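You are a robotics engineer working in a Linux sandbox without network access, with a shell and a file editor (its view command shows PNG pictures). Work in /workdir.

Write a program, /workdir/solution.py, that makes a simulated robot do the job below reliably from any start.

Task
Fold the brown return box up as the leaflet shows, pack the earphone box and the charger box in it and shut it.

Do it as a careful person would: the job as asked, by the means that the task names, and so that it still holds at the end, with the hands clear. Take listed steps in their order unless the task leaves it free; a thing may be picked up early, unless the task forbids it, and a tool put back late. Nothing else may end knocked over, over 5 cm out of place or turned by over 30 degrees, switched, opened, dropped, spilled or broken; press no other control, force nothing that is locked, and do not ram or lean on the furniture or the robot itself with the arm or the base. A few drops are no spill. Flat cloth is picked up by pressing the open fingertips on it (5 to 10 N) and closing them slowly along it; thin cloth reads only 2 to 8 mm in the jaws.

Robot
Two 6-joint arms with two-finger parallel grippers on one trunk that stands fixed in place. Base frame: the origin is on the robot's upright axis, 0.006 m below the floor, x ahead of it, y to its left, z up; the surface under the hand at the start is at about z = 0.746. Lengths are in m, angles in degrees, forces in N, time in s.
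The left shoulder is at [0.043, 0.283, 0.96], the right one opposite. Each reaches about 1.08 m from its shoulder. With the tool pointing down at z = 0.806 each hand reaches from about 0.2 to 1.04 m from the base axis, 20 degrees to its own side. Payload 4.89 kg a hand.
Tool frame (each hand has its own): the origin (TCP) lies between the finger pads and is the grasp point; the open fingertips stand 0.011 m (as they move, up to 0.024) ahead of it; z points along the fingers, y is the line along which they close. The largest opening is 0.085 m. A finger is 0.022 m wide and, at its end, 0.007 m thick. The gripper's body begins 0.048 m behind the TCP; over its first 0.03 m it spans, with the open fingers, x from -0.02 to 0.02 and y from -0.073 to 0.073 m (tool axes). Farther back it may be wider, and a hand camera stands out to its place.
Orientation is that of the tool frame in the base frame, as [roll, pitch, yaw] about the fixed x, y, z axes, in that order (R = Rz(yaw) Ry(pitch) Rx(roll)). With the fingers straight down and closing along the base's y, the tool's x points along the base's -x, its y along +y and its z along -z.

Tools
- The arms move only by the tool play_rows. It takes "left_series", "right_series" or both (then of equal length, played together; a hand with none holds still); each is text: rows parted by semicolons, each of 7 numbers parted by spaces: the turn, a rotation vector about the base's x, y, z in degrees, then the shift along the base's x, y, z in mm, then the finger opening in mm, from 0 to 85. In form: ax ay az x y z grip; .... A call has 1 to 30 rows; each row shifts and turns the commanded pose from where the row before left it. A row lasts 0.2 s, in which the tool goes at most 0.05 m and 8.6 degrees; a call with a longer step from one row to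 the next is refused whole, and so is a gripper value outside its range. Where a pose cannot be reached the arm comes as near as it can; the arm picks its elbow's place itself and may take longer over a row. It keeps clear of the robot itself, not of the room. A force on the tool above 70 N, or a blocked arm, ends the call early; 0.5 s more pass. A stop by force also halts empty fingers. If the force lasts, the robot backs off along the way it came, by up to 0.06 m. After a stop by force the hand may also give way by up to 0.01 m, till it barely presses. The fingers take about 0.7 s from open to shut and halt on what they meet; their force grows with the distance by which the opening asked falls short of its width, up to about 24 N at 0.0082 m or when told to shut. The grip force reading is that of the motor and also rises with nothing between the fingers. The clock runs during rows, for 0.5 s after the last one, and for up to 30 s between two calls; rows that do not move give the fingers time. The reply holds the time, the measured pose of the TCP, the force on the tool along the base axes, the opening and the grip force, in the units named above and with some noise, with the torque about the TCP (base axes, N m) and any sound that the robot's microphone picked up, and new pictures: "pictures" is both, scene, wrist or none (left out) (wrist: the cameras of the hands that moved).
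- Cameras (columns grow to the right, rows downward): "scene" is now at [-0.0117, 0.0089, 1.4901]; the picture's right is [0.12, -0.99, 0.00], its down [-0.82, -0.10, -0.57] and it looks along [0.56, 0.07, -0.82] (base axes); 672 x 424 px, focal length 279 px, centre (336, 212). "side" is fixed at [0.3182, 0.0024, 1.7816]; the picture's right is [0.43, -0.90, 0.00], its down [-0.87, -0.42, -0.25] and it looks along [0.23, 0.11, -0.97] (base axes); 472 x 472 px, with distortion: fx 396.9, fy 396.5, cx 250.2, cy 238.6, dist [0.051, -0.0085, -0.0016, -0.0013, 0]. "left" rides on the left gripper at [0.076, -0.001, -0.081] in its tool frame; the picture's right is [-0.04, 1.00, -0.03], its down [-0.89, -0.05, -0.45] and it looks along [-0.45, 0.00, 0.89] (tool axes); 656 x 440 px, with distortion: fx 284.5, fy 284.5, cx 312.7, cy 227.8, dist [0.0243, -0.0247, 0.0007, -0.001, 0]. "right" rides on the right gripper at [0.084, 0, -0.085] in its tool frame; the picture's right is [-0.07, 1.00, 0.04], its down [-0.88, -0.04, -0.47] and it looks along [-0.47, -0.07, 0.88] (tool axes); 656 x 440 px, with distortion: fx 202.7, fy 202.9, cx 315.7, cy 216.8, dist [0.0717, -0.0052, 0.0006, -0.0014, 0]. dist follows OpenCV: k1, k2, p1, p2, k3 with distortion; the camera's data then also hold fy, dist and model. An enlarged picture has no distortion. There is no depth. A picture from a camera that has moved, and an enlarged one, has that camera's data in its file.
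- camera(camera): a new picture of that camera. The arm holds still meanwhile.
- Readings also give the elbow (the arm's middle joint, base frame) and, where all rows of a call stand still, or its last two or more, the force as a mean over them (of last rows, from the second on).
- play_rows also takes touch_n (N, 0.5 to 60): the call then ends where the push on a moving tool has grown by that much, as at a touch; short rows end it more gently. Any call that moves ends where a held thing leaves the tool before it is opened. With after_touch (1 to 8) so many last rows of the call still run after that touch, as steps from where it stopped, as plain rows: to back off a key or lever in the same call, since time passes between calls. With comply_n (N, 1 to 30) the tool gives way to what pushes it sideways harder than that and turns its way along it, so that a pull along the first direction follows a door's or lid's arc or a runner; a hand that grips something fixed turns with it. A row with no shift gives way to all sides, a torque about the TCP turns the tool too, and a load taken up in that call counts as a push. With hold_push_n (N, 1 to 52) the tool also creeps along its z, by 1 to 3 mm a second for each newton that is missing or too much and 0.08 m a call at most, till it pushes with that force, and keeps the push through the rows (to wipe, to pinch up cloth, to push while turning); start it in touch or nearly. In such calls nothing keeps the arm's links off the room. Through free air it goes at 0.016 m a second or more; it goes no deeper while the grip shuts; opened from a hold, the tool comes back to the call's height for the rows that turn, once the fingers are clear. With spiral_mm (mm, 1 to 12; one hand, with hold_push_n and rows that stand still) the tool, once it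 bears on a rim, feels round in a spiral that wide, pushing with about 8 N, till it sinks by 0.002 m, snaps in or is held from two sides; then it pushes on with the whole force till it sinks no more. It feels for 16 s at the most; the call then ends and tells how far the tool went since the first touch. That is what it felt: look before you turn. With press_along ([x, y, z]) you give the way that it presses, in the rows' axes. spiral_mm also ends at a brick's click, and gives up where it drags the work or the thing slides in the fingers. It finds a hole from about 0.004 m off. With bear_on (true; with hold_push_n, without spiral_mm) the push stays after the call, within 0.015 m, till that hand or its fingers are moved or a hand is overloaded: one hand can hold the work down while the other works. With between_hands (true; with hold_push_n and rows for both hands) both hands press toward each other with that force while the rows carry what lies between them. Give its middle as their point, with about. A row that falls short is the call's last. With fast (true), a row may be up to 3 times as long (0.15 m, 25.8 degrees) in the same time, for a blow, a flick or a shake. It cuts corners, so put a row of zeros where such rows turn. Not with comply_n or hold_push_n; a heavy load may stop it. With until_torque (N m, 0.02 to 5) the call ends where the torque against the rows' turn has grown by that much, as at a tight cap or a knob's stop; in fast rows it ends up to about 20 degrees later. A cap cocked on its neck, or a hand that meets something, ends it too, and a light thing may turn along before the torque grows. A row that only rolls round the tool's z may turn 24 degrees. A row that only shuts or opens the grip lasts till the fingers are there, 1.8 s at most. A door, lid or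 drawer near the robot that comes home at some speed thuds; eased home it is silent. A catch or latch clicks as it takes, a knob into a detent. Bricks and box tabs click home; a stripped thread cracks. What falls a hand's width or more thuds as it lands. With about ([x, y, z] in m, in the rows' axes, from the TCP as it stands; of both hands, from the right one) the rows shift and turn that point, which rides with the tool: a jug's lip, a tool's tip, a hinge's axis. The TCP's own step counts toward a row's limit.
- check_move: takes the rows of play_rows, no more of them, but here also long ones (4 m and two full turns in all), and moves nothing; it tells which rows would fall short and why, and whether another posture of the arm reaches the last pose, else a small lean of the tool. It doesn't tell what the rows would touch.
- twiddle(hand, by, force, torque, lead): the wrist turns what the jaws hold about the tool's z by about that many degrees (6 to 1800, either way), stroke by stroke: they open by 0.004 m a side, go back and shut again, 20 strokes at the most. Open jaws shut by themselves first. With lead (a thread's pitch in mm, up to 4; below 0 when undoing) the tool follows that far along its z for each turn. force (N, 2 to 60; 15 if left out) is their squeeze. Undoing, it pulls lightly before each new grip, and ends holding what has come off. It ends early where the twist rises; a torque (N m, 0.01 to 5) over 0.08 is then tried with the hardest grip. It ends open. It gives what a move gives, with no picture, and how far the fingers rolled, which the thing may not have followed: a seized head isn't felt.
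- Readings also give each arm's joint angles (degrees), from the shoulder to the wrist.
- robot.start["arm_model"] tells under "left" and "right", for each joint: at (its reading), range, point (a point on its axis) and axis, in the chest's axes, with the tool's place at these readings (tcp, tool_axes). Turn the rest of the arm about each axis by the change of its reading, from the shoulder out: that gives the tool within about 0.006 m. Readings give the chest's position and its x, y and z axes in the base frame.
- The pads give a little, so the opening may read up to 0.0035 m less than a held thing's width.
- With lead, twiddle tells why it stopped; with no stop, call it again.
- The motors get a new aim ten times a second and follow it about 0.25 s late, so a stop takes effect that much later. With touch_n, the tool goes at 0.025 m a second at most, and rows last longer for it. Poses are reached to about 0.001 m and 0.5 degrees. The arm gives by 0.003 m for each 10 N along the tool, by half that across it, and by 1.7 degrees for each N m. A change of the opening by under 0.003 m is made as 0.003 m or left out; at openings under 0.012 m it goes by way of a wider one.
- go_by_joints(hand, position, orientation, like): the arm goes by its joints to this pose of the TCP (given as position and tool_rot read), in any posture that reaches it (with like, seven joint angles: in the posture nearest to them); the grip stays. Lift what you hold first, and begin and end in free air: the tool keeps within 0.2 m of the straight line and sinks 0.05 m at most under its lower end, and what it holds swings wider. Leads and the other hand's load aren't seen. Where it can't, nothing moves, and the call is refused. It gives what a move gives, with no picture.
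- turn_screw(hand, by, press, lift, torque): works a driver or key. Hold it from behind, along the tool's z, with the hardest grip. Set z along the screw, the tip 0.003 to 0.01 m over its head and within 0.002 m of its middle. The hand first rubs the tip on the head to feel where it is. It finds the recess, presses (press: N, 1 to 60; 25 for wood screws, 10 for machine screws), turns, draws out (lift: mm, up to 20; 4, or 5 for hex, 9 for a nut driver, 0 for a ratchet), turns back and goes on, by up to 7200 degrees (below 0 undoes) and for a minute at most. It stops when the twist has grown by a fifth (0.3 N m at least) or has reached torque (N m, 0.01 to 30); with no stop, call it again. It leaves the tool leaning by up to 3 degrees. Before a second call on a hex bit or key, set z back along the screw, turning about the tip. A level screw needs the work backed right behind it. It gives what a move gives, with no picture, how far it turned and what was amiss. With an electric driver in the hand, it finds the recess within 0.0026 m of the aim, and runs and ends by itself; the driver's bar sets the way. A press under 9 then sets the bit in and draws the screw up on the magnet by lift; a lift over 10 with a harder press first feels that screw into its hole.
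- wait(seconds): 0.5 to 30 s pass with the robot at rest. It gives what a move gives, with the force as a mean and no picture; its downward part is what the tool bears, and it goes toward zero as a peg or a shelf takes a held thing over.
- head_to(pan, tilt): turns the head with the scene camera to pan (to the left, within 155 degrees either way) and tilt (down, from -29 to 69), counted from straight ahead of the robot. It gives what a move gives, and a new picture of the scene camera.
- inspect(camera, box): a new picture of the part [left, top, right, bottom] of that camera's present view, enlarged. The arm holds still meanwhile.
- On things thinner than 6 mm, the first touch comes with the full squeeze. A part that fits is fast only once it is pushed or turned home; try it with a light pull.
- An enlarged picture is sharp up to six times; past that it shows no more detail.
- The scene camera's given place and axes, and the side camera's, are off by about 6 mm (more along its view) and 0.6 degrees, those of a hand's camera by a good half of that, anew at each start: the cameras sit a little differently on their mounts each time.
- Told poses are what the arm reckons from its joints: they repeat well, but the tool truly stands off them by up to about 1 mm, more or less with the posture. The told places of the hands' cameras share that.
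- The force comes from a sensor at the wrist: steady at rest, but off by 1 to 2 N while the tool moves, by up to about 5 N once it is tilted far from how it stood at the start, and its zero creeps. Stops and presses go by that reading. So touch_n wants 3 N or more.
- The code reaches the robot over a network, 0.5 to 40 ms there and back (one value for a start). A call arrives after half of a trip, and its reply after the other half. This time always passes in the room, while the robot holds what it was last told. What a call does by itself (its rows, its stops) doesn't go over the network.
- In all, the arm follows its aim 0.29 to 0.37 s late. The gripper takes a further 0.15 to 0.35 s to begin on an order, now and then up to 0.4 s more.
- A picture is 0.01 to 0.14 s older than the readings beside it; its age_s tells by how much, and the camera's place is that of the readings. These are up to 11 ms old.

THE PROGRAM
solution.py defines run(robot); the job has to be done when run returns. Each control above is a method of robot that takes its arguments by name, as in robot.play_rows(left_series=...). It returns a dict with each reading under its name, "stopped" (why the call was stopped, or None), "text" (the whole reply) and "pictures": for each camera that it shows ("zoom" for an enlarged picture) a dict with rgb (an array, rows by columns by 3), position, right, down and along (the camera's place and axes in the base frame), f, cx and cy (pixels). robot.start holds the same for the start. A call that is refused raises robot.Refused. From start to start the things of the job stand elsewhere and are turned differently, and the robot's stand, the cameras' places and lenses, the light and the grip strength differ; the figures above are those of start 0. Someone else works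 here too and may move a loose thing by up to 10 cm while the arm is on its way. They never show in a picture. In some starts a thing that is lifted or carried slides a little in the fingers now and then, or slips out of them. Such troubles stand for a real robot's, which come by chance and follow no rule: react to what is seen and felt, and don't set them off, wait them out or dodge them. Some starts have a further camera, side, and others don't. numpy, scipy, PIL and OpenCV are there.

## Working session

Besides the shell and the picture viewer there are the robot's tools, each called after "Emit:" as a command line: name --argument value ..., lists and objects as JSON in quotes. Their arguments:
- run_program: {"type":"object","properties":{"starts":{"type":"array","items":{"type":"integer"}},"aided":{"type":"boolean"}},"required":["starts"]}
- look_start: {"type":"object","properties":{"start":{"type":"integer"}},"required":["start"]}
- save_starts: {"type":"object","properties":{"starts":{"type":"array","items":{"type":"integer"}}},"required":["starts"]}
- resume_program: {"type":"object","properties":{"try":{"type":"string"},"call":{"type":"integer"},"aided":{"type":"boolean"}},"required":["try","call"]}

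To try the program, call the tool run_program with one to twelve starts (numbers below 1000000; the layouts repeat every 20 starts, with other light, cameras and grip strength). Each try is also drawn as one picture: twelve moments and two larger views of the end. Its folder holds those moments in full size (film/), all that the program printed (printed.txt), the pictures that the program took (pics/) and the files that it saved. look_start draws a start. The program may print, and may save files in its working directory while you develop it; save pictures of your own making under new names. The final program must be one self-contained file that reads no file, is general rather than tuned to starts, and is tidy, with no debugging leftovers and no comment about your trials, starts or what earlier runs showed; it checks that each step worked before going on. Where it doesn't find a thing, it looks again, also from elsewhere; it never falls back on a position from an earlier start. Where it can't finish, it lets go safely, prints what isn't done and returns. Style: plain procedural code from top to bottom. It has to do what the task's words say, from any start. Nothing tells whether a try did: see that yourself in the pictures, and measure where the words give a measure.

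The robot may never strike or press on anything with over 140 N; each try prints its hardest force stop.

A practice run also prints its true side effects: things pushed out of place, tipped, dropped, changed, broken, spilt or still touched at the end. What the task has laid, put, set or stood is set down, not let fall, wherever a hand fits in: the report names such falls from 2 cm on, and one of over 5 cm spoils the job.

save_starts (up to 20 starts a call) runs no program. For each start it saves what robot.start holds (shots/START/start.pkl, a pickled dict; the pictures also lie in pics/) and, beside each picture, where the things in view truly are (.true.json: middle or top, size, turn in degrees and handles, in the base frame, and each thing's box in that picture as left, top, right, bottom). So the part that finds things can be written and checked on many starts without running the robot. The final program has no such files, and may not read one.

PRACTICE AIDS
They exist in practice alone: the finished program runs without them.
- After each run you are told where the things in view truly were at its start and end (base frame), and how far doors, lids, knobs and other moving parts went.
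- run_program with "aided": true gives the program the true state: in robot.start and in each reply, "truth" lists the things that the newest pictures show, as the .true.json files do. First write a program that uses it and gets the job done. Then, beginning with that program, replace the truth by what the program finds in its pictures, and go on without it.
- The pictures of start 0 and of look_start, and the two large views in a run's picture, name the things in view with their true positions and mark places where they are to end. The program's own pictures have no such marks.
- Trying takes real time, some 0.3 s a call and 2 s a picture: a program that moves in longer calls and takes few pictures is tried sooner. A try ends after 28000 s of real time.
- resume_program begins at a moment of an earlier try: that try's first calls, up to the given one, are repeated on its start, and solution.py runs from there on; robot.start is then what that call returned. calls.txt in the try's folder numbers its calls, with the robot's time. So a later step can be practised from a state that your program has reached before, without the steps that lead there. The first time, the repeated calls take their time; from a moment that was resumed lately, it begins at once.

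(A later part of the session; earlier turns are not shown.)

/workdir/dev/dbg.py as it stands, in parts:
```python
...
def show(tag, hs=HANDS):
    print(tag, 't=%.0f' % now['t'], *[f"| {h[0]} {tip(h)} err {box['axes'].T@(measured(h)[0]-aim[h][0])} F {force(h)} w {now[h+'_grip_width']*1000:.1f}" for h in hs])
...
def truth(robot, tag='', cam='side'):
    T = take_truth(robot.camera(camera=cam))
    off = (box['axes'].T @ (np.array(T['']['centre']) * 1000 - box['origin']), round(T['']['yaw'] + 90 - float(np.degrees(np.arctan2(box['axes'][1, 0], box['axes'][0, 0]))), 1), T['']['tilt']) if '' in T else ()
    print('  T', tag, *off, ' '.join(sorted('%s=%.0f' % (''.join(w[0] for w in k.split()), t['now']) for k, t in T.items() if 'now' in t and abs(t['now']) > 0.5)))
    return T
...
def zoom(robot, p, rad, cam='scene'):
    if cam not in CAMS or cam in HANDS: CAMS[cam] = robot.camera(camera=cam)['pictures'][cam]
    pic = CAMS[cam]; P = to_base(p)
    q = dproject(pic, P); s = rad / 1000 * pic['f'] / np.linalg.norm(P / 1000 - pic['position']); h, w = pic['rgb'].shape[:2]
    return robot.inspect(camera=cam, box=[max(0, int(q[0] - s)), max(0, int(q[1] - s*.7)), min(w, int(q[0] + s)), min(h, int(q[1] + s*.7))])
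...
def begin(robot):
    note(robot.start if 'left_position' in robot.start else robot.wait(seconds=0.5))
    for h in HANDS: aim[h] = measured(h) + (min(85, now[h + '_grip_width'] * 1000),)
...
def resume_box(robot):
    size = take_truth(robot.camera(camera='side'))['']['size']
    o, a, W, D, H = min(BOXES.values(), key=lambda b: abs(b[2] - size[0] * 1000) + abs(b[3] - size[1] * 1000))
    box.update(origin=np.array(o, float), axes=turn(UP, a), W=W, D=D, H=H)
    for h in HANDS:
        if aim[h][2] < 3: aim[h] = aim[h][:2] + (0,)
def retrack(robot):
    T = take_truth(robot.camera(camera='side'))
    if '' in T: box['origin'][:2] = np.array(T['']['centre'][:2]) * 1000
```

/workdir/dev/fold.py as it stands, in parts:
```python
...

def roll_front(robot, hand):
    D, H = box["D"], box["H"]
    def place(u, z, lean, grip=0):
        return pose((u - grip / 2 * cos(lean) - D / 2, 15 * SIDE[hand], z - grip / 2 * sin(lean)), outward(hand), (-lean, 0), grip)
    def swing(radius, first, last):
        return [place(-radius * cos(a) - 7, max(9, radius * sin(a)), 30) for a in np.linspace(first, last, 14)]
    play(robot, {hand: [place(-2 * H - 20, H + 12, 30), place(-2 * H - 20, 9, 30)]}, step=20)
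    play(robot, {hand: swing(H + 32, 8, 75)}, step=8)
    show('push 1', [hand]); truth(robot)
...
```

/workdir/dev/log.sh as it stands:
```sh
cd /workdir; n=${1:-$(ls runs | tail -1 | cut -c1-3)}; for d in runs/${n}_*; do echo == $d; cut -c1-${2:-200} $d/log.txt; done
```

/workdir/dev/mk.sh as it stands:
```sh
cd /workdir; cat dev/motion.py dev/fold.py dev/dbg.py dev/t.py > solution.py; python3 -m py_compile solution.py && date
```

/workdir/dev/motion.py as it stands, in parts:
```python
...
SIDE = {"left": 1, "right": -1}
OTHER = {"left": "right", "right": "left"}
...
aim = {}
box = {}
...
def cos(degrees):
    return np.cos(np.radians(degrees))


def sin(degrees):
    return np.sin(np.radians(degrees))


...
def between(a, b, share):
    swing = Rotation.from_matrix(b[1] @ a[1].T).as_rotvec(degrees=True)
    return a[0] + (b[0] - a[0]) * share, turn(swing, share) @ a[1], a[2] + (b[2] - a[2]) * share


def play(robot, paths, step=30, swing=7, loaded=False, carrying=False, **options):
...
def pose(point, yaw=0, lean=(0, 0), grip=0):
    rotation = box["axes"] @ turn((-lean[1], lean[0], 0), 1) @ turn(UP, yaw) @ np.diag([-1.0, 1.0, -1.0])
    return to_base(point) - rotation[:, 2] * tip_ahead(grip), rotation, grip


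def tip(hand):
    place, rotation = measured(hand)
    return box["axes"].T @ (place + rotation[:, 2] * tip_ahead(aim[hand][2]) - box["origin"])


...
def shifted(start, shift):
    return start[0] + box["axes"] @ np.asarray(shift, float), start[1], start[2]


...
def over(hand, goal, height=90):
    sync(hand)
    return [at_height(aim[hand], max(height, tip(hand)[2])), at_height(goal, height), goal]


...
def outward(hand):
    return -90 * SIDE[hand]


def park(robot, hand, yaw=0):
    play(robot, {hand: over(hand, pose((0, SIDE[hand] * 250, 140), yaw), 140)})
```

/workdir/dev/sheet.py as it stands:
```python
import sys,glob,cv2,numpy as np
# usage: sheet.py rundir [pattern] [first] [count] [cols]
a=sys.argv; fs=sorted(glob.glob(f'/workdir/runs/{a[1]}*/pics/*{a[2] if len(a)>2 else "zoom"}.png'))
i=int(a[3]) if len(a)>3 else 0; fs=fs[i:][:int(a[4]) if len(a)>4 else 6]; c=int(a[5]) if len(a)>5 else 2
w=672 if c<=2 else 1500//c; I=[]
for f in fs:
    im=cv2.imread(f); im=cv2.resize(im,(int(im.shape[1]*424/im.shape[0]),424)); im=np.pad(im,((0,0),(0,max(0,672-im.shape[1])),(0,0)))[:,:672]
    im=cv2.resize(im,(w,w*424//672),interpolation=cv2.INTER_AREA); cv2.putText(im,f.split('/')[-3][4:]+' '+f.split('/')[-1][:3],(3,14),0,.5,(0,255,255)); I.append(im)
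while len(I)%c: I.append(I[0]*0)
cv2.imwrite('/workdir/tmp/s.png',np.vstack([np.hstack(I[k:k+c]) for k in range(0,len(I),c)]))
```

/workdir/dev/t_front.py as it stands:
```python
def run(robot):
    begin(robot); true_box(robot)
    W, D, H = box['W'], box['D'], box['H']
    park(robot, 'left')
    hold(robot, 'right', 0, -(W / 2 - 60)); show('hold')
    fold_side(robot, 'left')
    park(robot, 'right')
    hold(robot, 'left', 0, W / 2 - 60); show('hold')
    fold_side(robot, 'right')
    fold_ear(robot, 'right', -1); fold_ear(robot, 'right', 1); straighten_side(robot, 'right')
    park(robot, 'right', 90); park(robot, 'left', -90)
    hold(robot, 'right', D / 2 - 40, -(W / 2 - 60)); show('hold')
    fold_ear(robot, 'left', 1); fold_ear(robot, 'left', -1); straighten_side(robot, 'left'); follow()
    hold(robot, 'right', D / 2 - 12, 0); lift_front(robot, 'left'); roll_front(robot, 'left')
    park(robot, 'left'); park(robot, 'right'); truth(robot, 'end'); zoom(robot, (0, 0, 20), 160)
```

Emit:
resume_program --try "runs/023_start4" --call 118 --aided true

```text
start 4: the program ran to its end; ended at 267 s after 34 calls; force stops 0; side effects: none; picture: runs/026_start4/film.png
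truly, at the start (base frame, m): brown return box middle [0.575, 0.032, 0.748], turned -81.0 degrees; earphone box middle [0.455, 0.371, 0.755], turned -97.0 degrees; brown return box inside top [0.576, 0.032, 0.749], turned -81.0 degrees; charger box middle [0.57, -0.204, 0.756], turned -42.0 degrees; brown return box right side middle [0.594, -0.087, 0.748], turned to 0.0 degrees (shut 90.0, open 0.0); brown return box right front ear middle [0.497, -0.103, 0.748], turned to -0.0 degrees (shut 90.0, open 0.0); brown return box right back ear middle [0.688, -0.071, 0.748], turned to 0.0 degrees (shut 90.0, open 0.0); brown return box left side middle [0.555, 0.15, 0.748], turned to 0.0 degrees (shut 90.0, open 0.0); brown return box left front ear middle [0.457, 0.134, 0.748], turned to -0.0 degrees (shut 90.0, open 0.0); brown return box left back ear middle [0.649, 0.166, 0.748], turned to 0.0 degrees (shut 90.0, open 0.0); brown return box front wall middle [0.48, 0.016, 0.748], turned to -0.0 degrees (shut 90.0, open 0.0); brown return box wall top middle [0.452, 0.011, 0.748], turned to -0.0 degrees (shut 90.0, open 0.0); brown return box inner wall middle [0.424, 0.007, 0.748], turned to -0.0 degrees (shut 90.0, open 0.0); brown return box right lid wing middle [0.779, -0.045, 0.748], turned to 0.0 degrees (shut 90.0, open 0.0); brown return box back wall middle [0.669, 0.047, 0.748], turned to -0.0 degrees (shut 90.0, open 0.0); brown return box left lid wing middle [0.743, 0.171, 0.748], turned to 0.0 degrees (shut 90.0, open 0.0)
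truly, at the end (base frame, m): brown return box middle [0.577, 0.032, 0.748], turned -81.0 degrees; earphone box middle [0.455, 0.371, 0.755], turned -97.0 degrees; brown return box inside top [0.578, 0.032, 0.75], turned -81.0 degrees; charger box middle [0.57, -0.204, 0.756], turned -42.0 degrees; brown return box right side middle [0.592, -0.062, 0.773], turned to 89.1 degrees (shut 90.0, open 0.0); brown return box left side middle [0.561, 0.126, 0.773], turned to 89.1 degrees (shut 90.0, open 0.0); brown return box right back ear middle [0.656, -0.023, 0.773], turned to 84.7 degrees (shut 90.0, open 0.0); brown return box right front ear middle [0.52, -0.042, 0.774], turned to 89.6 degrees (shut 90.0, open 0.0); brown return box left back ear middle [0.633, 0.109, 0.773], turned to 87.7 degrees (shut 90.0, open 0.0); brown return box left front ear middle [0.5, 0.084, 0.774], turned to 89.6 degrees (shut 90.0, open 0.0); brown return box wall top middle [0.51, 0.021, 0.798], turned to 85.0 degrees (shut 90.0, open 0.0); brown return box right lid wing middle [0.781, -0.045, 0.748], turned to 0.0 degrees (shut 90.0, open 0.0); brown return box inner wall middle [0.514, 0.022, 0.774], turned to 94.2 degrees (shut 90.0, open 0.0); brown return box front wall middle [0.507, 0.02, 0.773], turned to 89.4 degrees (shut 90.0, open 0.0); brown return box left lid wing middle [0.745, 0.17, 0.748], turned to 0.0 degrees (shut 90.0, open 0.0); brown return box back wall middle [0.671, 0.047, 0.748], turned to -0.0 degrees (shut 90.0, open 0.0)
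truly, parts that move: brown return box right side turns from 90 (shut) to 0 (open) degrees: 0 at the start, 0 to 90.5 on the way, 89.1 at the end; brown return box right front ear turns from 90 (shut) to 0 (open) degrees: -0 at the start, -0 to 89.6 on the way, 89.6 at the end; brown return box right back ear turns from 90 (shut) to 0 (open) degrees: 0 at the start, 0 to 84.7 on the way, 84.7 at the end; brown return box left side turns from 90 (shut) to 0 (open) degrees: 0 at the start, 0 to 90.5 on the way, 89.1 at the end; brown return box left front ear turns from 90 (shut) to 0 (open) degrees: -0 at the start, -0 to 90 on the way, 89.6 at the end; brown return box left back ear turns from 90 (shut) to 0 (open) degrees: 0 at the start, 0 to 87.9 on the way, 87.7 at the end; brown return box front wall turns from 90 (shut) to 0 (open) degrees: -0 at the start, -0 to 90.6 on the way, 89.4 at the end; brown return box wall top turns from 90 (shut) to 0 (open) degrees: -0 at the start, -0 to 86.1 on the way, 85 at the end
```

```bash
cd /workdir && sh dev/log.sh; python3 dev/sheet.py 026 zoom 0 1 1
```

```text
== runs/026_start4
start t=231 | l [-65.6  15.2  14.1] err [0.  0.3 0.1] F [ 3.2 -0.  -0.9] w 13.2 | r [56.8  0.3  6.9] err [0. 0. 0.] F [ 1.   0.  29.8] w 0.0
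  T  [0.  0.  1.4] -0.4 0 fw=90 iw=115 lbe=88 lfe=90 ls=90 rbe=85 rs=90 wt=58
touch t=235 | l [-65.7  15.1  14.1] err [-0.   0.2  0.1] F [ 1.  -0.1 -0.7] w 13.7 | r [-65.4 -60.   59.9] err [0. 0. 0.] F [ 0.6  0.3 -0.4] w 0.0
  T  [0.  0.  1.4] -0.4 0 fw=90 iw=109 lbe=88 lfe=90 ls=89 rbe=85 rs=88 wt=64
press t=237 | l [-65.8  15.2  14.1] err [-0.2  0.2  0.1] F [ 0.6 -0.4 -0.8] w 13.2 | r [-64.9 -60.3  59. ] err [ 0.5 -0.3 -1. ] F [-0.1  0.4 11.5] w 0.0
  T  [0.  0.  1.4] -0.4 0 fw=89 iw=103 lbe=88 lfe=90 ls=88 rbe=85 rs=88 wt=71
press t=239 | l [-65.8  15.2  14.1] err [-0.2  0.2  0.1] F [ 1.2 -0.4 -1.1] w 13.7 | r [-64.7 -60.3  58.9] err [ 0.6 -0.3 -1.1] F [-1.3  0.2 18.8] w 0.0
  T  [0.  0.  1.4] -0.4 0 fw=89 iw=103 lbe=88 lfe=90 ls=88 rbe=85 rs=88 wt=71
press t=240 | l [-65.7  15.2  14.1] err [-0.1  0.2  0.1] F [ 1.9 -0.7 -1.3] w 13.7 | r [-64.6 -60.3  58.8] err [ 0.8 -0.3 -1.2] F [-3.6  0.5 28.7] w 0.0
  T  [0.  0.  1.4] -0.4 0 fw=90 iw=103 lbe=88 lfe=90 ls=88 rbe=85 rs=88 wt=71
pinch t=243 | l [-67.   15.1  14.2] err [0.3 0.3 0.2] F [0.7 0.9 0. ] w 9.2 | r [-64.2 -60.1  58.9] err [ 1.1 -0.2 -1.1] F [ 0.5  1.7 19. ] w 0.0
  T  [ 1.  -0.2  1.4] -0.4 0 fw=90 iw=109 lbe=88 lfe=90 ls=88 rbe=85 rs=88 wt=71
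['stopped', 'text', 't', 'chest position', 'chest axes', 'head pan, tilt', 'taken', 'truth', 'pictures', 'arm_model', 'stopped in row 5 (right hand)'] None
   TEXT heard: click, click
open t=245 | l [-67.2  15.1  14.1] err [0.1 0.1 0.1] F [ 0.1 -0.3 -0.2] w 19.9 | r [-63.3 -60.2  57.9] err [ 1.9 -0.2 -2.1] F [ 0.2  0.3 23. ] w 0.0
  T  [0.  0.  1.4] -0.4 0 fw=90 iw=99 lbe=88 lfe=90 ls=89 rbe=85 rs=89 wt=80
press t=247 | l [-67.4  15.2  14.2] err [-0.1  0.3  0.2] F [ 0.2 -0.5  0. ] w 19.9 | r [-63.  -60.1  57.4] err [ 2.2 -0.2 -2.6] F [-2.2  0.4 33.4] w 0.0
  T  [0.  0.  1.4] -0.4 0 fw=90 iw=94 lbe=88 lfe=90 ls=89 rbe=85 rs=89 wt=86
  T  [0.  0.  1.4] -0.4 0 fw=89 iw=94 lbe=88 lfe=90 ls=89 rbe=85 rs=89 wt=85
  T front done [ 1.  -0.2  1.4] -0.4 0 fw=89 iw=94 lbe=88 lfe=90 ls=89 rbe=85 rs=89 wt=85
  T end [ 1.  -0.2  1.4] -0.4 0 fw=89 iw=94 lbe=88 lfe=90 ls=89 rbe=85 rs=89 wt=85
```

View /workdir/tmp/s.png

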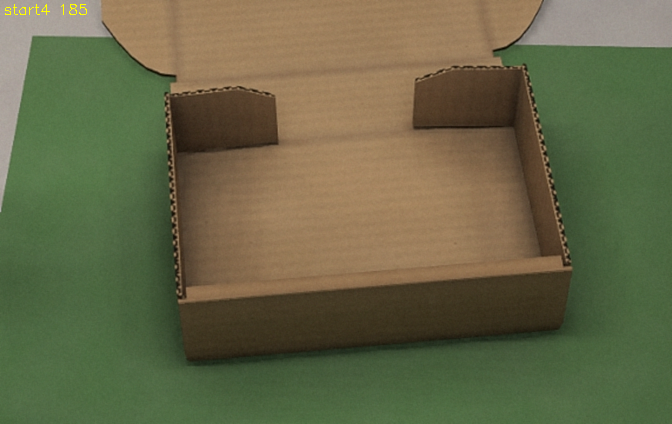

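```bash
cd /workdir
python3 - <<'E'
s=open('dev/fold.py').read()
a=s.index("def roll_front")
s=s[:a]+'''def at_front(hand, u, z, lean, grip=0):
    middle = (u - grip / 2 * cos(lean) - box["D"] / 2, 15 * SIDE[hand], z - grip / 2 * sin(lean))
    return pose(middle, outward(hand), (-lean, 0), grip)


def bend_front(robot, hand):
    H = box["H"]
    def swing(radius, first, last):
        return [at_front(hand, -radius * cos(a) - 7, max(9, radius * sin(a)), 30) for a in np.linspace(first, last, 14)]
    play(robot, {hand: [at_front(hand, -2 * H - 20, H + 12, 30), at_front(hand, -2 * H - 20, 9, 30)]}, step=20)
    play(robot, {hand: swing(H + 32, 8, 75) + swing(H + 32, 75, 25)[::2] + swing(H + 30, 25, 92)}, step=12)
    show('push 2', [hand]); truth(robot)
    for P in [(12, H + 28, 30), (23, H + 15, 22), (27, H + 2, 15), (27, H - 10, 8), (26, H - 21, 0)]:
        play(robot, {hand: [at_front(hand, *P)] * 3}, step=5, swing=4, loaded=True)
        show('P %s' % np.array(P), [hand]); truth(robot)
    away = [(26, H + 2, 10), (25, H + 20, 20), (0, H + 40, 30), (-60, H + 45, 40)]
    play(robot, {hand: [at_front(hand, *point) for point in away]}, step=12, loaded=True)
    truth(robot, 'released')


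def roll_front(robot, hand):
    H = box["H"]
    def straddle(u, z):
        return at_front(hand, u + 85 * cos(46), z + 85 * sin(46), 46, 85)
    def jaws(a):
        radius = np.interp(a, (140, 155), (H - 15, H - 6))
        u = 4.5 + radius * sin(a) - 1.3 * cos(a)
        z = H + 4.5 + radius * cos(a) + 1.3 * sin(a)
        lean = np.interp(a, (50, 65, 90, 130, 160), (48, 43, 30, 15, 0))
        return at_front(hand, u, max(z, 14), lean, (u + 1.5) / cos(lean))
    play(robot, {hand: [straddle(-100, 80)] * 4}, step=20)
    play(robot, {hand: [straddle(-45, 22)] + [straddle((9 - H) * cos(a) - 1, (H - 9) * sin(a)) for a in range(40, 91, 5)]}, step=10)
    show('upright', [hand]); truth(robot)
    play(robot, {hand: [between(aim[hand], jaws(50), k) for k in (.2, .4, .6, .8, 1, 1, 1)]}, loaded=True)
    show('landed %.1f' % jaws(50)[2], [hand]); truth(robot)
    a0 = 50
    for a1 in (80, 100, 120, 140, 155, 175):
        play(robot, {hand: [jaws(a) for a in np.arange(a0 + 5, a1 + 1, 5)] + [jaws(a1)] * 3}, step=6, loaded=True); a0 = a1
        show('roll %d %.1f' % (a1, jaws(a1)[2]), [hand]); truth(robot)


def lock_front(robot, hand):
    D, H = box["D"], box["H"]
    other = OTHER[hand]
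    s = SIDE[other]
    top = lambda z: pose((5 - D / 2, s * (box["W"] / 2 - 35), z), outward(other), (0, 26 * s))
    gap = lambda grip: at_front(hand, 3.2 + grip / 2, 14, 0, grip)
    play(robot, {hand: [gap(0)] * 4}, loaded=True); show('pinch', [hand]); truth(robot)
    play(robot, {other: over(other, top(H + 20), H + 40)})
    play(robot, {other: [top(H)]}, step=2, touch_n=4)
    play(robot, {other: [aim[other]] * 5}, hold_push_n=25, press_along=[0, 0, -1], bear_on=True)
    show('bear'); truth(robot)
    play(robot, {hand: [gap(14)] * 4}, loaded=True); show('open'); truth(robot)
    play(robot, {other: [aim[other]] * 6}, hold_push_n=40, press_along=[0, 0, -1], loaded=True); show('press'); truth(robot)
    play(robot, {hand: [gap(30)] * 3 + [shifted(gap(30), (0, 0, H + 20))], other: [top(H + 40)]})
    truth(robot, 'front done')
'''
open('dev/fold.py','w').write(s)
s=open('dev/t_front.py').read()
s=s.replace("roll_front(robot, 'left')","bend_front(robot, 'left'); roll_front(robot, 'left'); lock_front(robot, 'left')")
open('dev/t_front.py','w').write(s)
E
cat > dev/t.py <<'E'
def run(robot):
    begin(robot); resume_box(robot); retrack(robot)
    box['pin'] = 'right', tip('right')
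    bend_front(robot, 'left'); roll_front(robot, 'left'); lock_front(robot, 'left')
    park(robot, 'left'); park(robot, 'right'); truth(robot, 'end'); zoom(robot, (0, 0, 20), 160)
E
sh dev/mk.sh
```

```text
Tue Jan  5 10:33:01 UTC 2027
```

Emit:
resume_program --try "runs/020_start7" --call 81 --aided true

```text
start 7: the program ran to its end; ended at 246 s after 55 calls; force stops 1, the hardest at 102 N; side effects: return box front is still touched; return box inner is still touched; picture: runs/027_start7/film.png
truly, at the start (base frame, m): brown return box middle [0.466, -0.011, 0.738], turned -86.0 degrees; earphone box middle [0.401, 0.253, 0.745], turned -80.0 degrees; brown return box inside top [0.468, -0.011, 0.739], turned -86.0 degrees; charger box middle [0.525, -0.25, 0.745], turned 172.0 degrees; brown return box left back ear middle [0.553, 0.101, 0.738], turned to 0.0 degrees (shut 90.0, open 0.0); brown return box left lid wing middle [0.647, 0.096, 0.738], turned to 0.0 degrees (shut 90.0, open 0.0); brown return box left side middle [0.459, 0.095, 0.738], turned to -0.0 degrees (shut 90.0, open 0.0); brown return box back wall middle [0.561, -0.005, 0.738], turned to -0.0 degrees (shut 90.0, open 0.0); brown return box lid middle [0.651, 0.001, 0.738], turned to 0.0 degrees (shut 90.0, open 0.0); brown return box left front ear middle [0.365, 0.089, 0.738], turned to -0.0 degrees (shut 90.0, open 0.0); brown return box right back ear middle [0.567, -0.111, 0.738], turned to 0.0 degrees (shut 90.0, open 0.0); brown return box right side middle [0.473, -0.117, 0.738], turned to -0.0 degrees (shut 90.0, open 0.0); brown return box lid flap middle [0.736, 0.007, 0.738], turned to 0.0 degrees (shut 90.0, open 0.0); leaflet middle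 [0.884, 0.293, 0.869], turned -77.0 degrees; brown return box right lid wing middle [0.66, -0.094, 0.738], turned to 0.0 degrees (shut 90.0, open 0.0); brown return box right front ear middle [0.379, -0.124, 0.738], turned to -0.0 degrees (shut 90.0, open 0.0)
truly, at the end (base frame, m): brown return box middle [0.464, 0.058, 0.82], turned -66.0 degrees; earphone box middle [0.401, 0.253, 0.745], turned -80.0 degrees; brown return box inside top [0.466, 0.059, 0.821], turned -66.0 degrees; charger box middle [0.525, -0.25, 0.745], turned 172.0 degrees; brown return box left front ear middle [0.394, 0.07, 0.875], turned to 89.5 degrees (shut 90.0, open 0.0); brown return box wall top middle [0.423, 0.018, 0.884], turned to 53.9 degrees (shut 90.0, open 0.0); brown return box inner wall middle [0.424, 0.026, 0.861], turned to 110.5 degrees (shut 90.0, open 0.0); brown return box front wall middle [0.412, 0.021, 0.859], turned to 89.3 degrees (shut 90.0, open 0.0); brown return box left side middle [0.44, 0.125, 0.868], turned to 87.6 degrees (shut 90.0, open 0.0); brown return box right front ear middle [0.437, -0.024, 0.843], turned to 89.5 degrees (shut 90.0, open 0.0); brown return box left back ear middle [0.51, 0.132, 0.846], turned to 86.4 degrees (shut 90.0, open 0.0); brown return box right side middle [0.505, -0.018, 0.82], turned to 87.7 degrees (shut 90.0, open 0.0); brown return box right back ear middle [0.554, 0.039, 0.814], turned to 82.9 degrees (shut 90.0, open 0.0); brown return box back wall middle [0.546, 0.102, 0.8], turned to 0.0 degrees (shut 90.0, open 0.0); brown return box lid middle [0.623, 0.144, 0.781], turned to -0.3 degrees (shut 90.0, open 0.0); brown return box left lid wing middle [0.588, 0.228, 0.808], turned to 0.0 degrees (shut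 90.0, open 0.0)
truly, parts that move: brown return box left back ear turns from 90 (shut) to 0 (open) degrees: 0 at the start, -74.9 to 160.1 on the way, 86.4 at the end; brown return box left lid wing turns from 90 (shut) to 0 (open) degrees: 0 at the start, 0 to 0 on the way, 0 at the end; brown return box left side turns from 90 (shut) to 0 (open) degrees: -0 at the start, -0 to 160 on the way, 87.6 at the end; brown return box back wall turns from 90 (shut) to 0 (open) degrees: -0 at the start, -2.7 to 1.4 on the way, 0 at the end; brown return box lid turns from 90 (shut) to 0 (open) degrees: 0 at the start, -1.2 to 0.9 on the way, -0.3 at the end; brown return box left front ear turns from 90 (shut) to 0 (open) degrees: -0 at the start, -75.4 to 155.6 on the way, 89.5 at the end; brown return box right back ear turns from 90 (shut) to 0 (open) degrees: 0 at the start, -74.9 to 154.4 on the way, 82.9 at the end; brown return box right side turns from 90 (shut) to 0 (open) degrees: -0 at the start, -0 to 160 on the way, 87.7 at the end
```

Emit:
resume_program --try "runs/020_start4" --call 80 --aided true

```text
start 4: the program ran to its end; ended at 244 s after 55 calls; force stops 1, the hardest at 87 N; side effects: none; picture: runs/028_start4/film.png
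truly, at the start (base frame, m): brown return box middle [0.575, 0.032, 0.748], turned -81.0 degrees; earphone box middle [0.455, 0.371, 0.755], turned -97.0 degrees; brown return box inside top [0.576, 0.032, 0.749], turned -81.0 degrees; charger box middle [0.57, -0.204, 0.756], turned -42.0 degrees; brown return box right side middle [0.594, -0.087, 0.748], turned to 0.0 degrees (shut 90.0, open 0.0); brown return box right front ear middle [0.497, -0.103, 0.748], turned to -0.0 degrees (shut 90.0, open 0.0); brown return box right back ear middle [0.688, -0.071, 0.748], turned to 0.0 degrees (shut 90.0, open 0.0); brown return box left side middle [0.555, 0.15, 0.748], turned to 0.0 degrees (shut 90.0, open 0.0); brown return box left front ear middle [0.457, 0.134, 0.748], turned to -0.0 degrees (shut 90.0, open 0.0); brown return box left back ear middle [0.649, 0.166, 0.748], turned to 0.0 degrees (shut 90.0, open 0.0); brown return box front wall middle [0.48, 0.016, 0.748], turned to -0.0 degrees (shut 90.0, open 0.0); brown return box wall top middle [0.452, 0.011, 0.748], turned to -0.0 degrees (shut 90.0, open 0.0); brown return box inner wall middle [0.424, 0.007, 0.748], turned to -0.0 degrees (shut 90.0, open 0.0); brown return box right lid wing middle [0.779, -0.045, 0.748], turned to 0.0 degrees (shut 90.0, open 0.0); brown return box back wall middle [0.669, 0.047, 0.748], turned to -0.0 degrees (shut 90.0, open 0.0); brown return box left lid wing middle [0.743, 0.171, 0.748], turned to 0.0 degrees (shut 90.0, open 0.0)
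truly, at the end (base frame, m): brown return box middle [0.568, 0.104, 0.748], turned -48.0 degrees; earphone box middle [0.455, 0.371, 0.755], turned -97.0 degrees; brown return box inside top [0.57, 0.105, 0.75], turned -48.0 degrees; charger box middle [0.57, -0.204, 0.756], turned -42.0 degrees; brown return box wall top middle [0.518, 0.06, 0.799], turned to 69.7 degrees (shut 90.0, open 0.0); brown return box inner wall middle [0.521, 0.062, 0.776], turned to 108.7 degrees (shut 90.0, open 0.0); brown return box left front ear middle [0.476, 0.107, 0.774], turned to 89.6 degrees (shut 90.0, open 0.0); brown return box front wall middle [0.516, 0.057, 0.773], turned to 89.8 degrees (shut 90.0, open 0.0); brown return box left side middle [0.505, 0.176, 0.773], turned to 88.6 degrees (shut 90.0, open 0.0); brown return box right front ear middle [0.561, 0.012, 0.774], turned to 89.9 degrees (shut 90.0, open 0.0); brown return box left back ear middle [0.575, 0.2, 0.774], turned to 87.1 degrees (shut 90.0, open 0.0); brown return box right side middle [0.632, 0.033, 0.773], turned to 88.3 degrees (shut 90.0, open 0.0); brown return box right back ear middle [0.666, 0.1, 0.774], turned to 83.6 degrees (shut 90.0, open 0.0); brown return box back wall middle [0.64, 0.168, 0.748], turned to 0.0 degrees (shut 90.0, open 0.0); brown return box lid middle [0.708, 0.228, 0.748], turned to -0.1 degrees (shut 90.0, open 0.0); brown return box left lid wing middle [0.637, 0.312, 0.748], turned to 0.8 degrees (shut 90.0, open 0.0)
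truly, parts that move: brown return box right side turns from 90 (shut) to 0 (open) degrees: 0 at the start, 0 to 90.5 on the way, 88.3 at the end; brown return box right front ear turns from 90 (shut) to 0 (open) degrees: -0 at the start, -0 to 95 on the way, 89.9 at the end; brown return box right back ear turns from 90 (shut) to 0 (open) degrees: 0 at the start, 0 to 84.8 on the way, 83.6 at the end; brown return box left side turns from 90 (shut) to 0 (open) degrees: 0 at the start, 0 to 90.5 on the way, 88.6 at the end; brown return box left front ear turns from 90 (shut) to 0 (open) degrees: -0 at the start, -0 to 95.2 on the way, 89.6 at the end; brown return box left back ear turns from 90 (shut) to 0 (open) degrees: 0 at the start, 0 to 87.9 on the way, 87.1 at the end; brown return box front wall turns from 90 (shut) to 0 (open) degrees: -0 at the start, -0 to 90.6 on the way, 89.8 at the end; brown return box wall top turns from 90 (shut) to 0 (open) degrees: -0 at the start, -0 to 98.9 on the way, 69.7 at the end
```

```bash
cd /workdir && sh dev/log.sh 027 | sed 's/ [lr]be=[0-9]*//g'; sh dev/log.sh 028 | sed 's/ [lr]be=[0-9]*//g'
```

```text
== runs/027_start7
push 2 t=192 | l [-73.4  15.   81.6] err [ 0.3 -0.   0.2] F [-1.  -0.3  1.5] w 0.0
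  T  [0.  0.  1.4] 0.2 0 fw=73 iw=36 lfe=87 ls=86 rfe=88 rs=88 wt=12
P [12.  79.5 30. ] t=194 | l [-57.7  15.7  79.4] err [-0.1  0.6 -0.1] F [-0.9 -0.6  2.2] w 0.0
  T  [0.  0.  1.4] 0.2 0 fw=83 iw=38 lfe=89 ls=86 rfe=89 rs=88 wt=13
P [23.  66.5 22. ] t=195 | l [-46.6  14.6  68.7] err [-0.2 -0.4  2.1] F [0.3 0.4 6.2] w 0.0
  T  [0.  0.  1.4] 0.2 0 fw=88 iw=53 lfe=89 ls=86 rfe=89 rs=88 wt=19
P [27.  53.5 15. ] t=197 | l [-41.8  14.9  56.1] err [ 0.7 -0.1  2.6] F [1.2 0.4 6.5] w 0.0
  T  [0.  0.  1.4] 0.2 0 fw=90 iw=81 lfe=90 ls=86 rfe=90 rs=88 wt=21
P [27.  41.5  8. ] t=198 | l [-42.   13.9  43.4] err [ 0.6 -1.   1.9] F [ 0.9 -0.3  5.3] w 0.0
  T  [0.  0.  1.4] 0.2 0 fw=87 iw=109 lfe=89 ls=86 rfe=89 rs=88 wt=20
P [26.  30.5  0. ] t=200 | l [-42.   14.8  32.7] err [ 1.5 -0.1  2.2] F [3.  1.3 5.4] w 0.0
  T  [0.  0.  1.4] 0.2 0 fw=90 iw=128 lfe=90 ls=88 rfe=90 rs=88 wt=19
  T released [-1.   0.1  1.4] 0.2 0 fw=49 iw=65 lfe=85 ls=88 rfe=87 rs=88 wt=9
upright t=210 | l [-41.7  14.5  73.4] err [-0.7 -0.5  0.4] F [-2.4 -0.   3.2] w 85.2
  T  [-1.   0.1  1.4] 0.2 0 fw=88 iw=65 lfe=89 ls=86 rfe=89 rs=87 wt=9
landed 49.5 t=212 | l [-54.6  14.6  61.6] err [-0.1 -0.3 -0.4] F [-0.6 -0.1  0.8] w 50.3
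  T  [0.  0.  1.4] 0.2 0 fw=87 iw=65 lfe=89 ls=86 rfe=89 rs=87 wt=9
roll 80 51.1 t=214 | l [-50.1  14.7  48.9] err [ 0.  -0.3 -0.1] F [-1.3 -0.7  1.7] w 50.8
  T  [0.  0.  1.4] 0.2 0 fw=88 iw=77 lfe=89 ls=86 rfe=89 rs=87 wt=10
roll 100 47.0 t=217 | l [-49.4  14.8  40.5] err [ 0.6 -0.2  0. ] F [-0.4 -0.3  2.4] w 46.7
  T  [0.  0.  1.4] 0.2 0 fw=89 iw=91 lfe=90 ls=86 rfe=90 rs=87 wt=12
roll 120 40.4 t=219 | l [-51.4  14.7  31.8] err [ 0.3 -0.3 -0.6] F [ 0.3 -0.2  2.9] w 40.8
  T  [0.  0.  1.4] 0.2 0 fw=90 iw=107 lfe=90 ls=86 rfe=90 rs=87 wt=14
   STOPPED stopped in row 7 (left hand): the held thing left the tool; the commanded pose is now the measured one
roll 140 30.9 t=221 | l [-55.4  14.7  27.1] err [ 0.3 -0.3  0.9] F [ 1.6 -0.   3.1] w 30.4
  T  [0.  0.  1.4] 0.2 0 fw=89 iw=122 lfe=90 ls=86 rfe=90 rs=87 wt=16
roll 155 26.4 t=223 | l [-57.6  14.8  17. ] err [ 0.2 -0.1  2.3] F [ 2.  -1.6  5.7] w 28.1
  T  [0.  0.  1.4] 0.2 0 fw=90 iw=128 lfe=90 ls=87 rfe=90 rs=87 wt=24
   STOPPED stopped in row 7 (left hand): the held thing left the tool; the commanded pose is now the measured one
roll 175 11.3 t=227 | l [-64.6  14.6  13.6] err [ 0.8 -0.3 -0.4] F [ 1.8 -0.6  0.3] w 12.8
  T  [-1.   0.1  1.4] 0.2 0 fw=90 iw=122 lfe=90 ls=87 rfe=90 rs=88 wt=51
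pinch t=228 | l [-66.3  14.6  13.7] err [ 0.1 -0.3 -0.3] F [-1.4 -1.2  0. ] w 9.2
  T  [-1.   0.1  1.4] 0.2 0 fw=91 iw=122 lfe=90 ls=88 rfe=90 rs=88 wt=57
bear t=234 | l [-66.   15.   13.6] err [ 0.4  0.2 -0.4] F [ 0.3  1.9 -0.2] w 9.2 | r [-67.  -45.5  59.8] err [ 0.6 -0.  -0.9] F [-0.3  0.9 21.3] w 0.0
  T  [0.  0.  1.4] 0.2 0 fw=90 iw=120 lfe=90 ls=88 rfe=90 rs=88 wt=60
open t=236 | l [-66.   15.2  14.1] err [0.4 0.2 0.1] F [ 1.8 -0.2 -1.4] w 13.9 | r [-66.7 -45.4  59. ] err [ 0.9  0.1 -1.7] F [-1.3 -0.8 24.5] w 0.0
  T  [0.  0.  1.4] 0.2 0 fw=90 iw=107 lfe=90 ls=88 rfe=90 rs=88 wt=70
press t=238 | l [-66.1  15.2  14.2] err [0.3 0.2 0.2] F [ 2.5  0.  -1.8] w 14.5 | r [-66.2 -45.4  58.8] err [ 1.3  0.  -1.9] F [-3.2 -1.  40.3] w 0.0
  T  [0.  0.  1.4] 0.2 0 fw=90 iw=107 lfe=90 ls=88 rfe=90 rs=88 wt=69
  T front done [-10.6   5.7  58.4] -7.8 27 bw=1 fw=88 iw=102 l=1 lfe=89 ls=88 rfe=89 rlw=1 rs=88 wt=52
   STOPPED stopped in row 8 (right hand): the force on the tool passed its limit at 102 N (the readings are from after the stop); the commanded pose is now the measured one
   STOPPED stopped in row 5 (left hand): the held thing left the tool; the commanded pose is now the measured one
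  T end [ 0.6 70.1 83.4] 20.2 21 fw=89 iw=110 lfe=90 ls=88 rfe=90 rs=88 wt=54
== runs/028_start4
push 2 t=193 | l [-74.5  14.5  80.6] err [ 0.1 -0.5 -0. ] F [-2.7 -0.5  0.9] w 0.0
  T  [0.  0.  1.4] -0.4 0 fw=71 iw=8 lfe=87 ls=85 rfe=87 rs=85 wt=38
P [12.  78.6 30. ] t=195 | l [-58.2  14.5  78.8] err [ 0.2 -0.6  0.1] F [-1.6  0.2  1.9] w 0.0
  T  [0.  0.  1.4] -0.4 0 fw=83 iw=8 lfe=89 ls=85 rfe=89 rs=85 wt=38
P [23.  65.6 22. ] t=196 | l [-46.7  14.3  67.2] err [ 0.7 -0.6  1.5] F [-0.6  1.   4.7] w 0.0
  T  [0.  0.  1.4] -0.4 0 fw=90 iw=12 lfe=93 ls=85 rfe=93 rs=85 wt=50
P [27.  52.6 15. ] t=198 | l [-41.9  14.4  55. ] err [ 1.3 -0.5  2.3] F [ 0.4 -1.8  6.6] w 0.0
  T  [0.  0.  1.4] -0.4 0 fw=90 iw=14 lfe=95 ls=87 rfe=95 rs=88 wt=75
P [27.  40.6  8. ] t=200 | l [-42.8  14.4  44.2] err [ 0.7 -0.6  3.6] F [-1.   0.8 10.3] w 0.0
  T  [0.  0.  1.4] -0.4 0 fw=91 iw=17 lfe=94 ls=90 rfe=94 rs=90 wt=97
P [26.  29.6  0. ] t=201 | l [-41.4  14.6  34.8] err [ 2.9 -0.4  5.2] F [ 3.9  1.6 12.6] w 0.0
  T  [0.  0.  1.4] -0.4 0 fw=90 iw=36 lfe=91 ls=90 rfe=91 rs=90 wt=99
  T released [0.  0.  1.4] -0.4 0 fw=51 iw=15 lfe=86 ls=86 rfe=87 rs=85 wt=53
upright t=210 | l [-42.6  14.6  73.2] err [-0.6 -0.4  1. ] F [-3.3  0.7  2. ] w 85.2
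  T  [0.  0.  1.4] -0.4 0 fw=87 iw=15 lfe=90 ls=85 rfe=90 rs=85 wt=52
landed 48.5 t=212 | l [-56.7  14.5  61.6] err [-0.8 -0.4  0.7] F [-2.3  1.7  1.5] w 48.4
  T  [0.  0.  1.4] -0.4 0 fw=87 iw=15 lfe=89 ls=85 rfe=89 rs=85 wt=50
roll 80 50.0 t=215 | l [-52.7  14.8  48.9] err [-1.1 -0.2  0.7] F [-3.   0.4  0.7] w 48.8
  T  [0.  0.  1.4] -0.4 0 fw=87 iw=18 lfe=91 ls=85 rfe=91 rs=85 wt=63
roll 100 46.0 t=217 | l [-52.1  14.9  41.9] err [-0.8  0.   1.9] F [-1.1 -1.9  2.8] w 44.9
  T  [0.  0.  1.4] -0.4 0 fw=88 iw=23 lfe=93 ls=86 rfe=93 rs=86 wt=73
   STOPPED stopped in row 7 (left hand): the held thing left the tool; the commanded pose is now the measured one
roll 120 39.6 t=219 | l [-53.   15.   33.7] err [ 0.2 -0.   1.6] F [-1.2  0.6  3.7] w 38.4
  T  [0.  0.  1.4] -0.4 0 fw=90 iw=25 lfe=93 ls=89 rfe=93 rs=89 wt=88
roll 140 30.3 t=221 | l [-57.8  15.1  28.7] err [-0.8  0.1  2.6] F [-1.9  0.1  5.5] w 29.3
  T  [0.  0.  1.4] -0.4 0 fw=88 iw=38 lfe=90 ls=90 rfe=90 rs=90 wt=97
   STOPPED stopped in row 5 (left hand): the held thing left the tool; the commanded pose is now the measured one
roll 155 26.1 t=224 | l [-59.3  14.3  18.2] err [-0.4 -0.7  3.5] F [-3.7 -0.9  8.7] w 26.0
  T  [0.  0.  1.4] -0.4 0 fw=89 iw=55 lfe=90 ls=90 rfe=90 rs=90 wt=97
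roll 175 11.2 t=226 | l [-62.2  14.7  16.8] err [ 3.9 -0.2  2.8] F [ 7.6 -0.2  4.7] w 19.9
  T  [0.  0.  1.4] -0.4 0 fw=89 iw=72 lfe=90 ls=90 rfe=90 rs=90 wt=90
pinch t=227 | l [-62.5  14.6  17.1] err [ 4.4 -0.3  3.1] F [ 8.3 -0.6  3.8] w 19.9
  T  [0.  0.  1.4] -0.4 0 fw=89 iw=74 lfe=90 ls=90 rfe=90 rs=90 wt=89
bear t=232 | l [-64.7  14.8  17.4] err [2.  0.  3.4] F [ 1.6  1.2 -0.9] w 18.0 | r [-68.3 -60.1  57.9] err [ 0.2 -0.  -0.3] F [-5.2  0.9 23.9] w 0.0
  T  [-1.   0.2  1.4] -0.4 0 fw=89 iw=83 lfe=90 ls=90 rfe=90 rs=89 wt=83
open t=233 | l [-64.7  14.8  17.2] err [ 2.1 -0.   3.2] F [ 2.3  0.4 -1.5] w 18.0 | r [-68.3 -60.1  57.9] err [ 0.2 -0.  -0.3] F [-5.6  0.7 24.7] w 0.0
  T  [-1.   0.2  1.4] -0.4 0 fw=89 iw=84 lfe=90 ls=90 rfe=90 rs=89 wt=82
press t=235 | l [-64.7  14.8  17.2] err [ 2.1 -0.1  3.2] F [ 3.  -0.5 -0.7] w 18.0 | r [-68.2 -60.1  57.7] err [ 0.3 -0.1 -0.5] F [-8.9  0.9 39.5] w 0.0
  T  [-1.   0.2  1.4] -0.4 0 fw=89 iw=84 lfe=90 ls=90 rfe=90 rs=89 wt=82
  T front done [-9.9  7.7 55.4] -4.4 23 bw=2 fw=88 iw=70 l=1 lfe=90 ls=89 rfe=90 rlw=1 rs=89 wt=80
   STOPPED stopped in row 8 (left hand): the force on the tool passed its limit at 87 N (the readings are from after the stop); the commanded pose is now the measured one
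   STOPPED stopped in row 4 (left hand): the held thing left the tool; the commanded pose is now the measured one
  T end [ 3.8 72.3  1.4] 32.6 0 fw=90 iw=109 lfe=90 llw=1 ls=89 rfe=90 rs=88 wt=70
```

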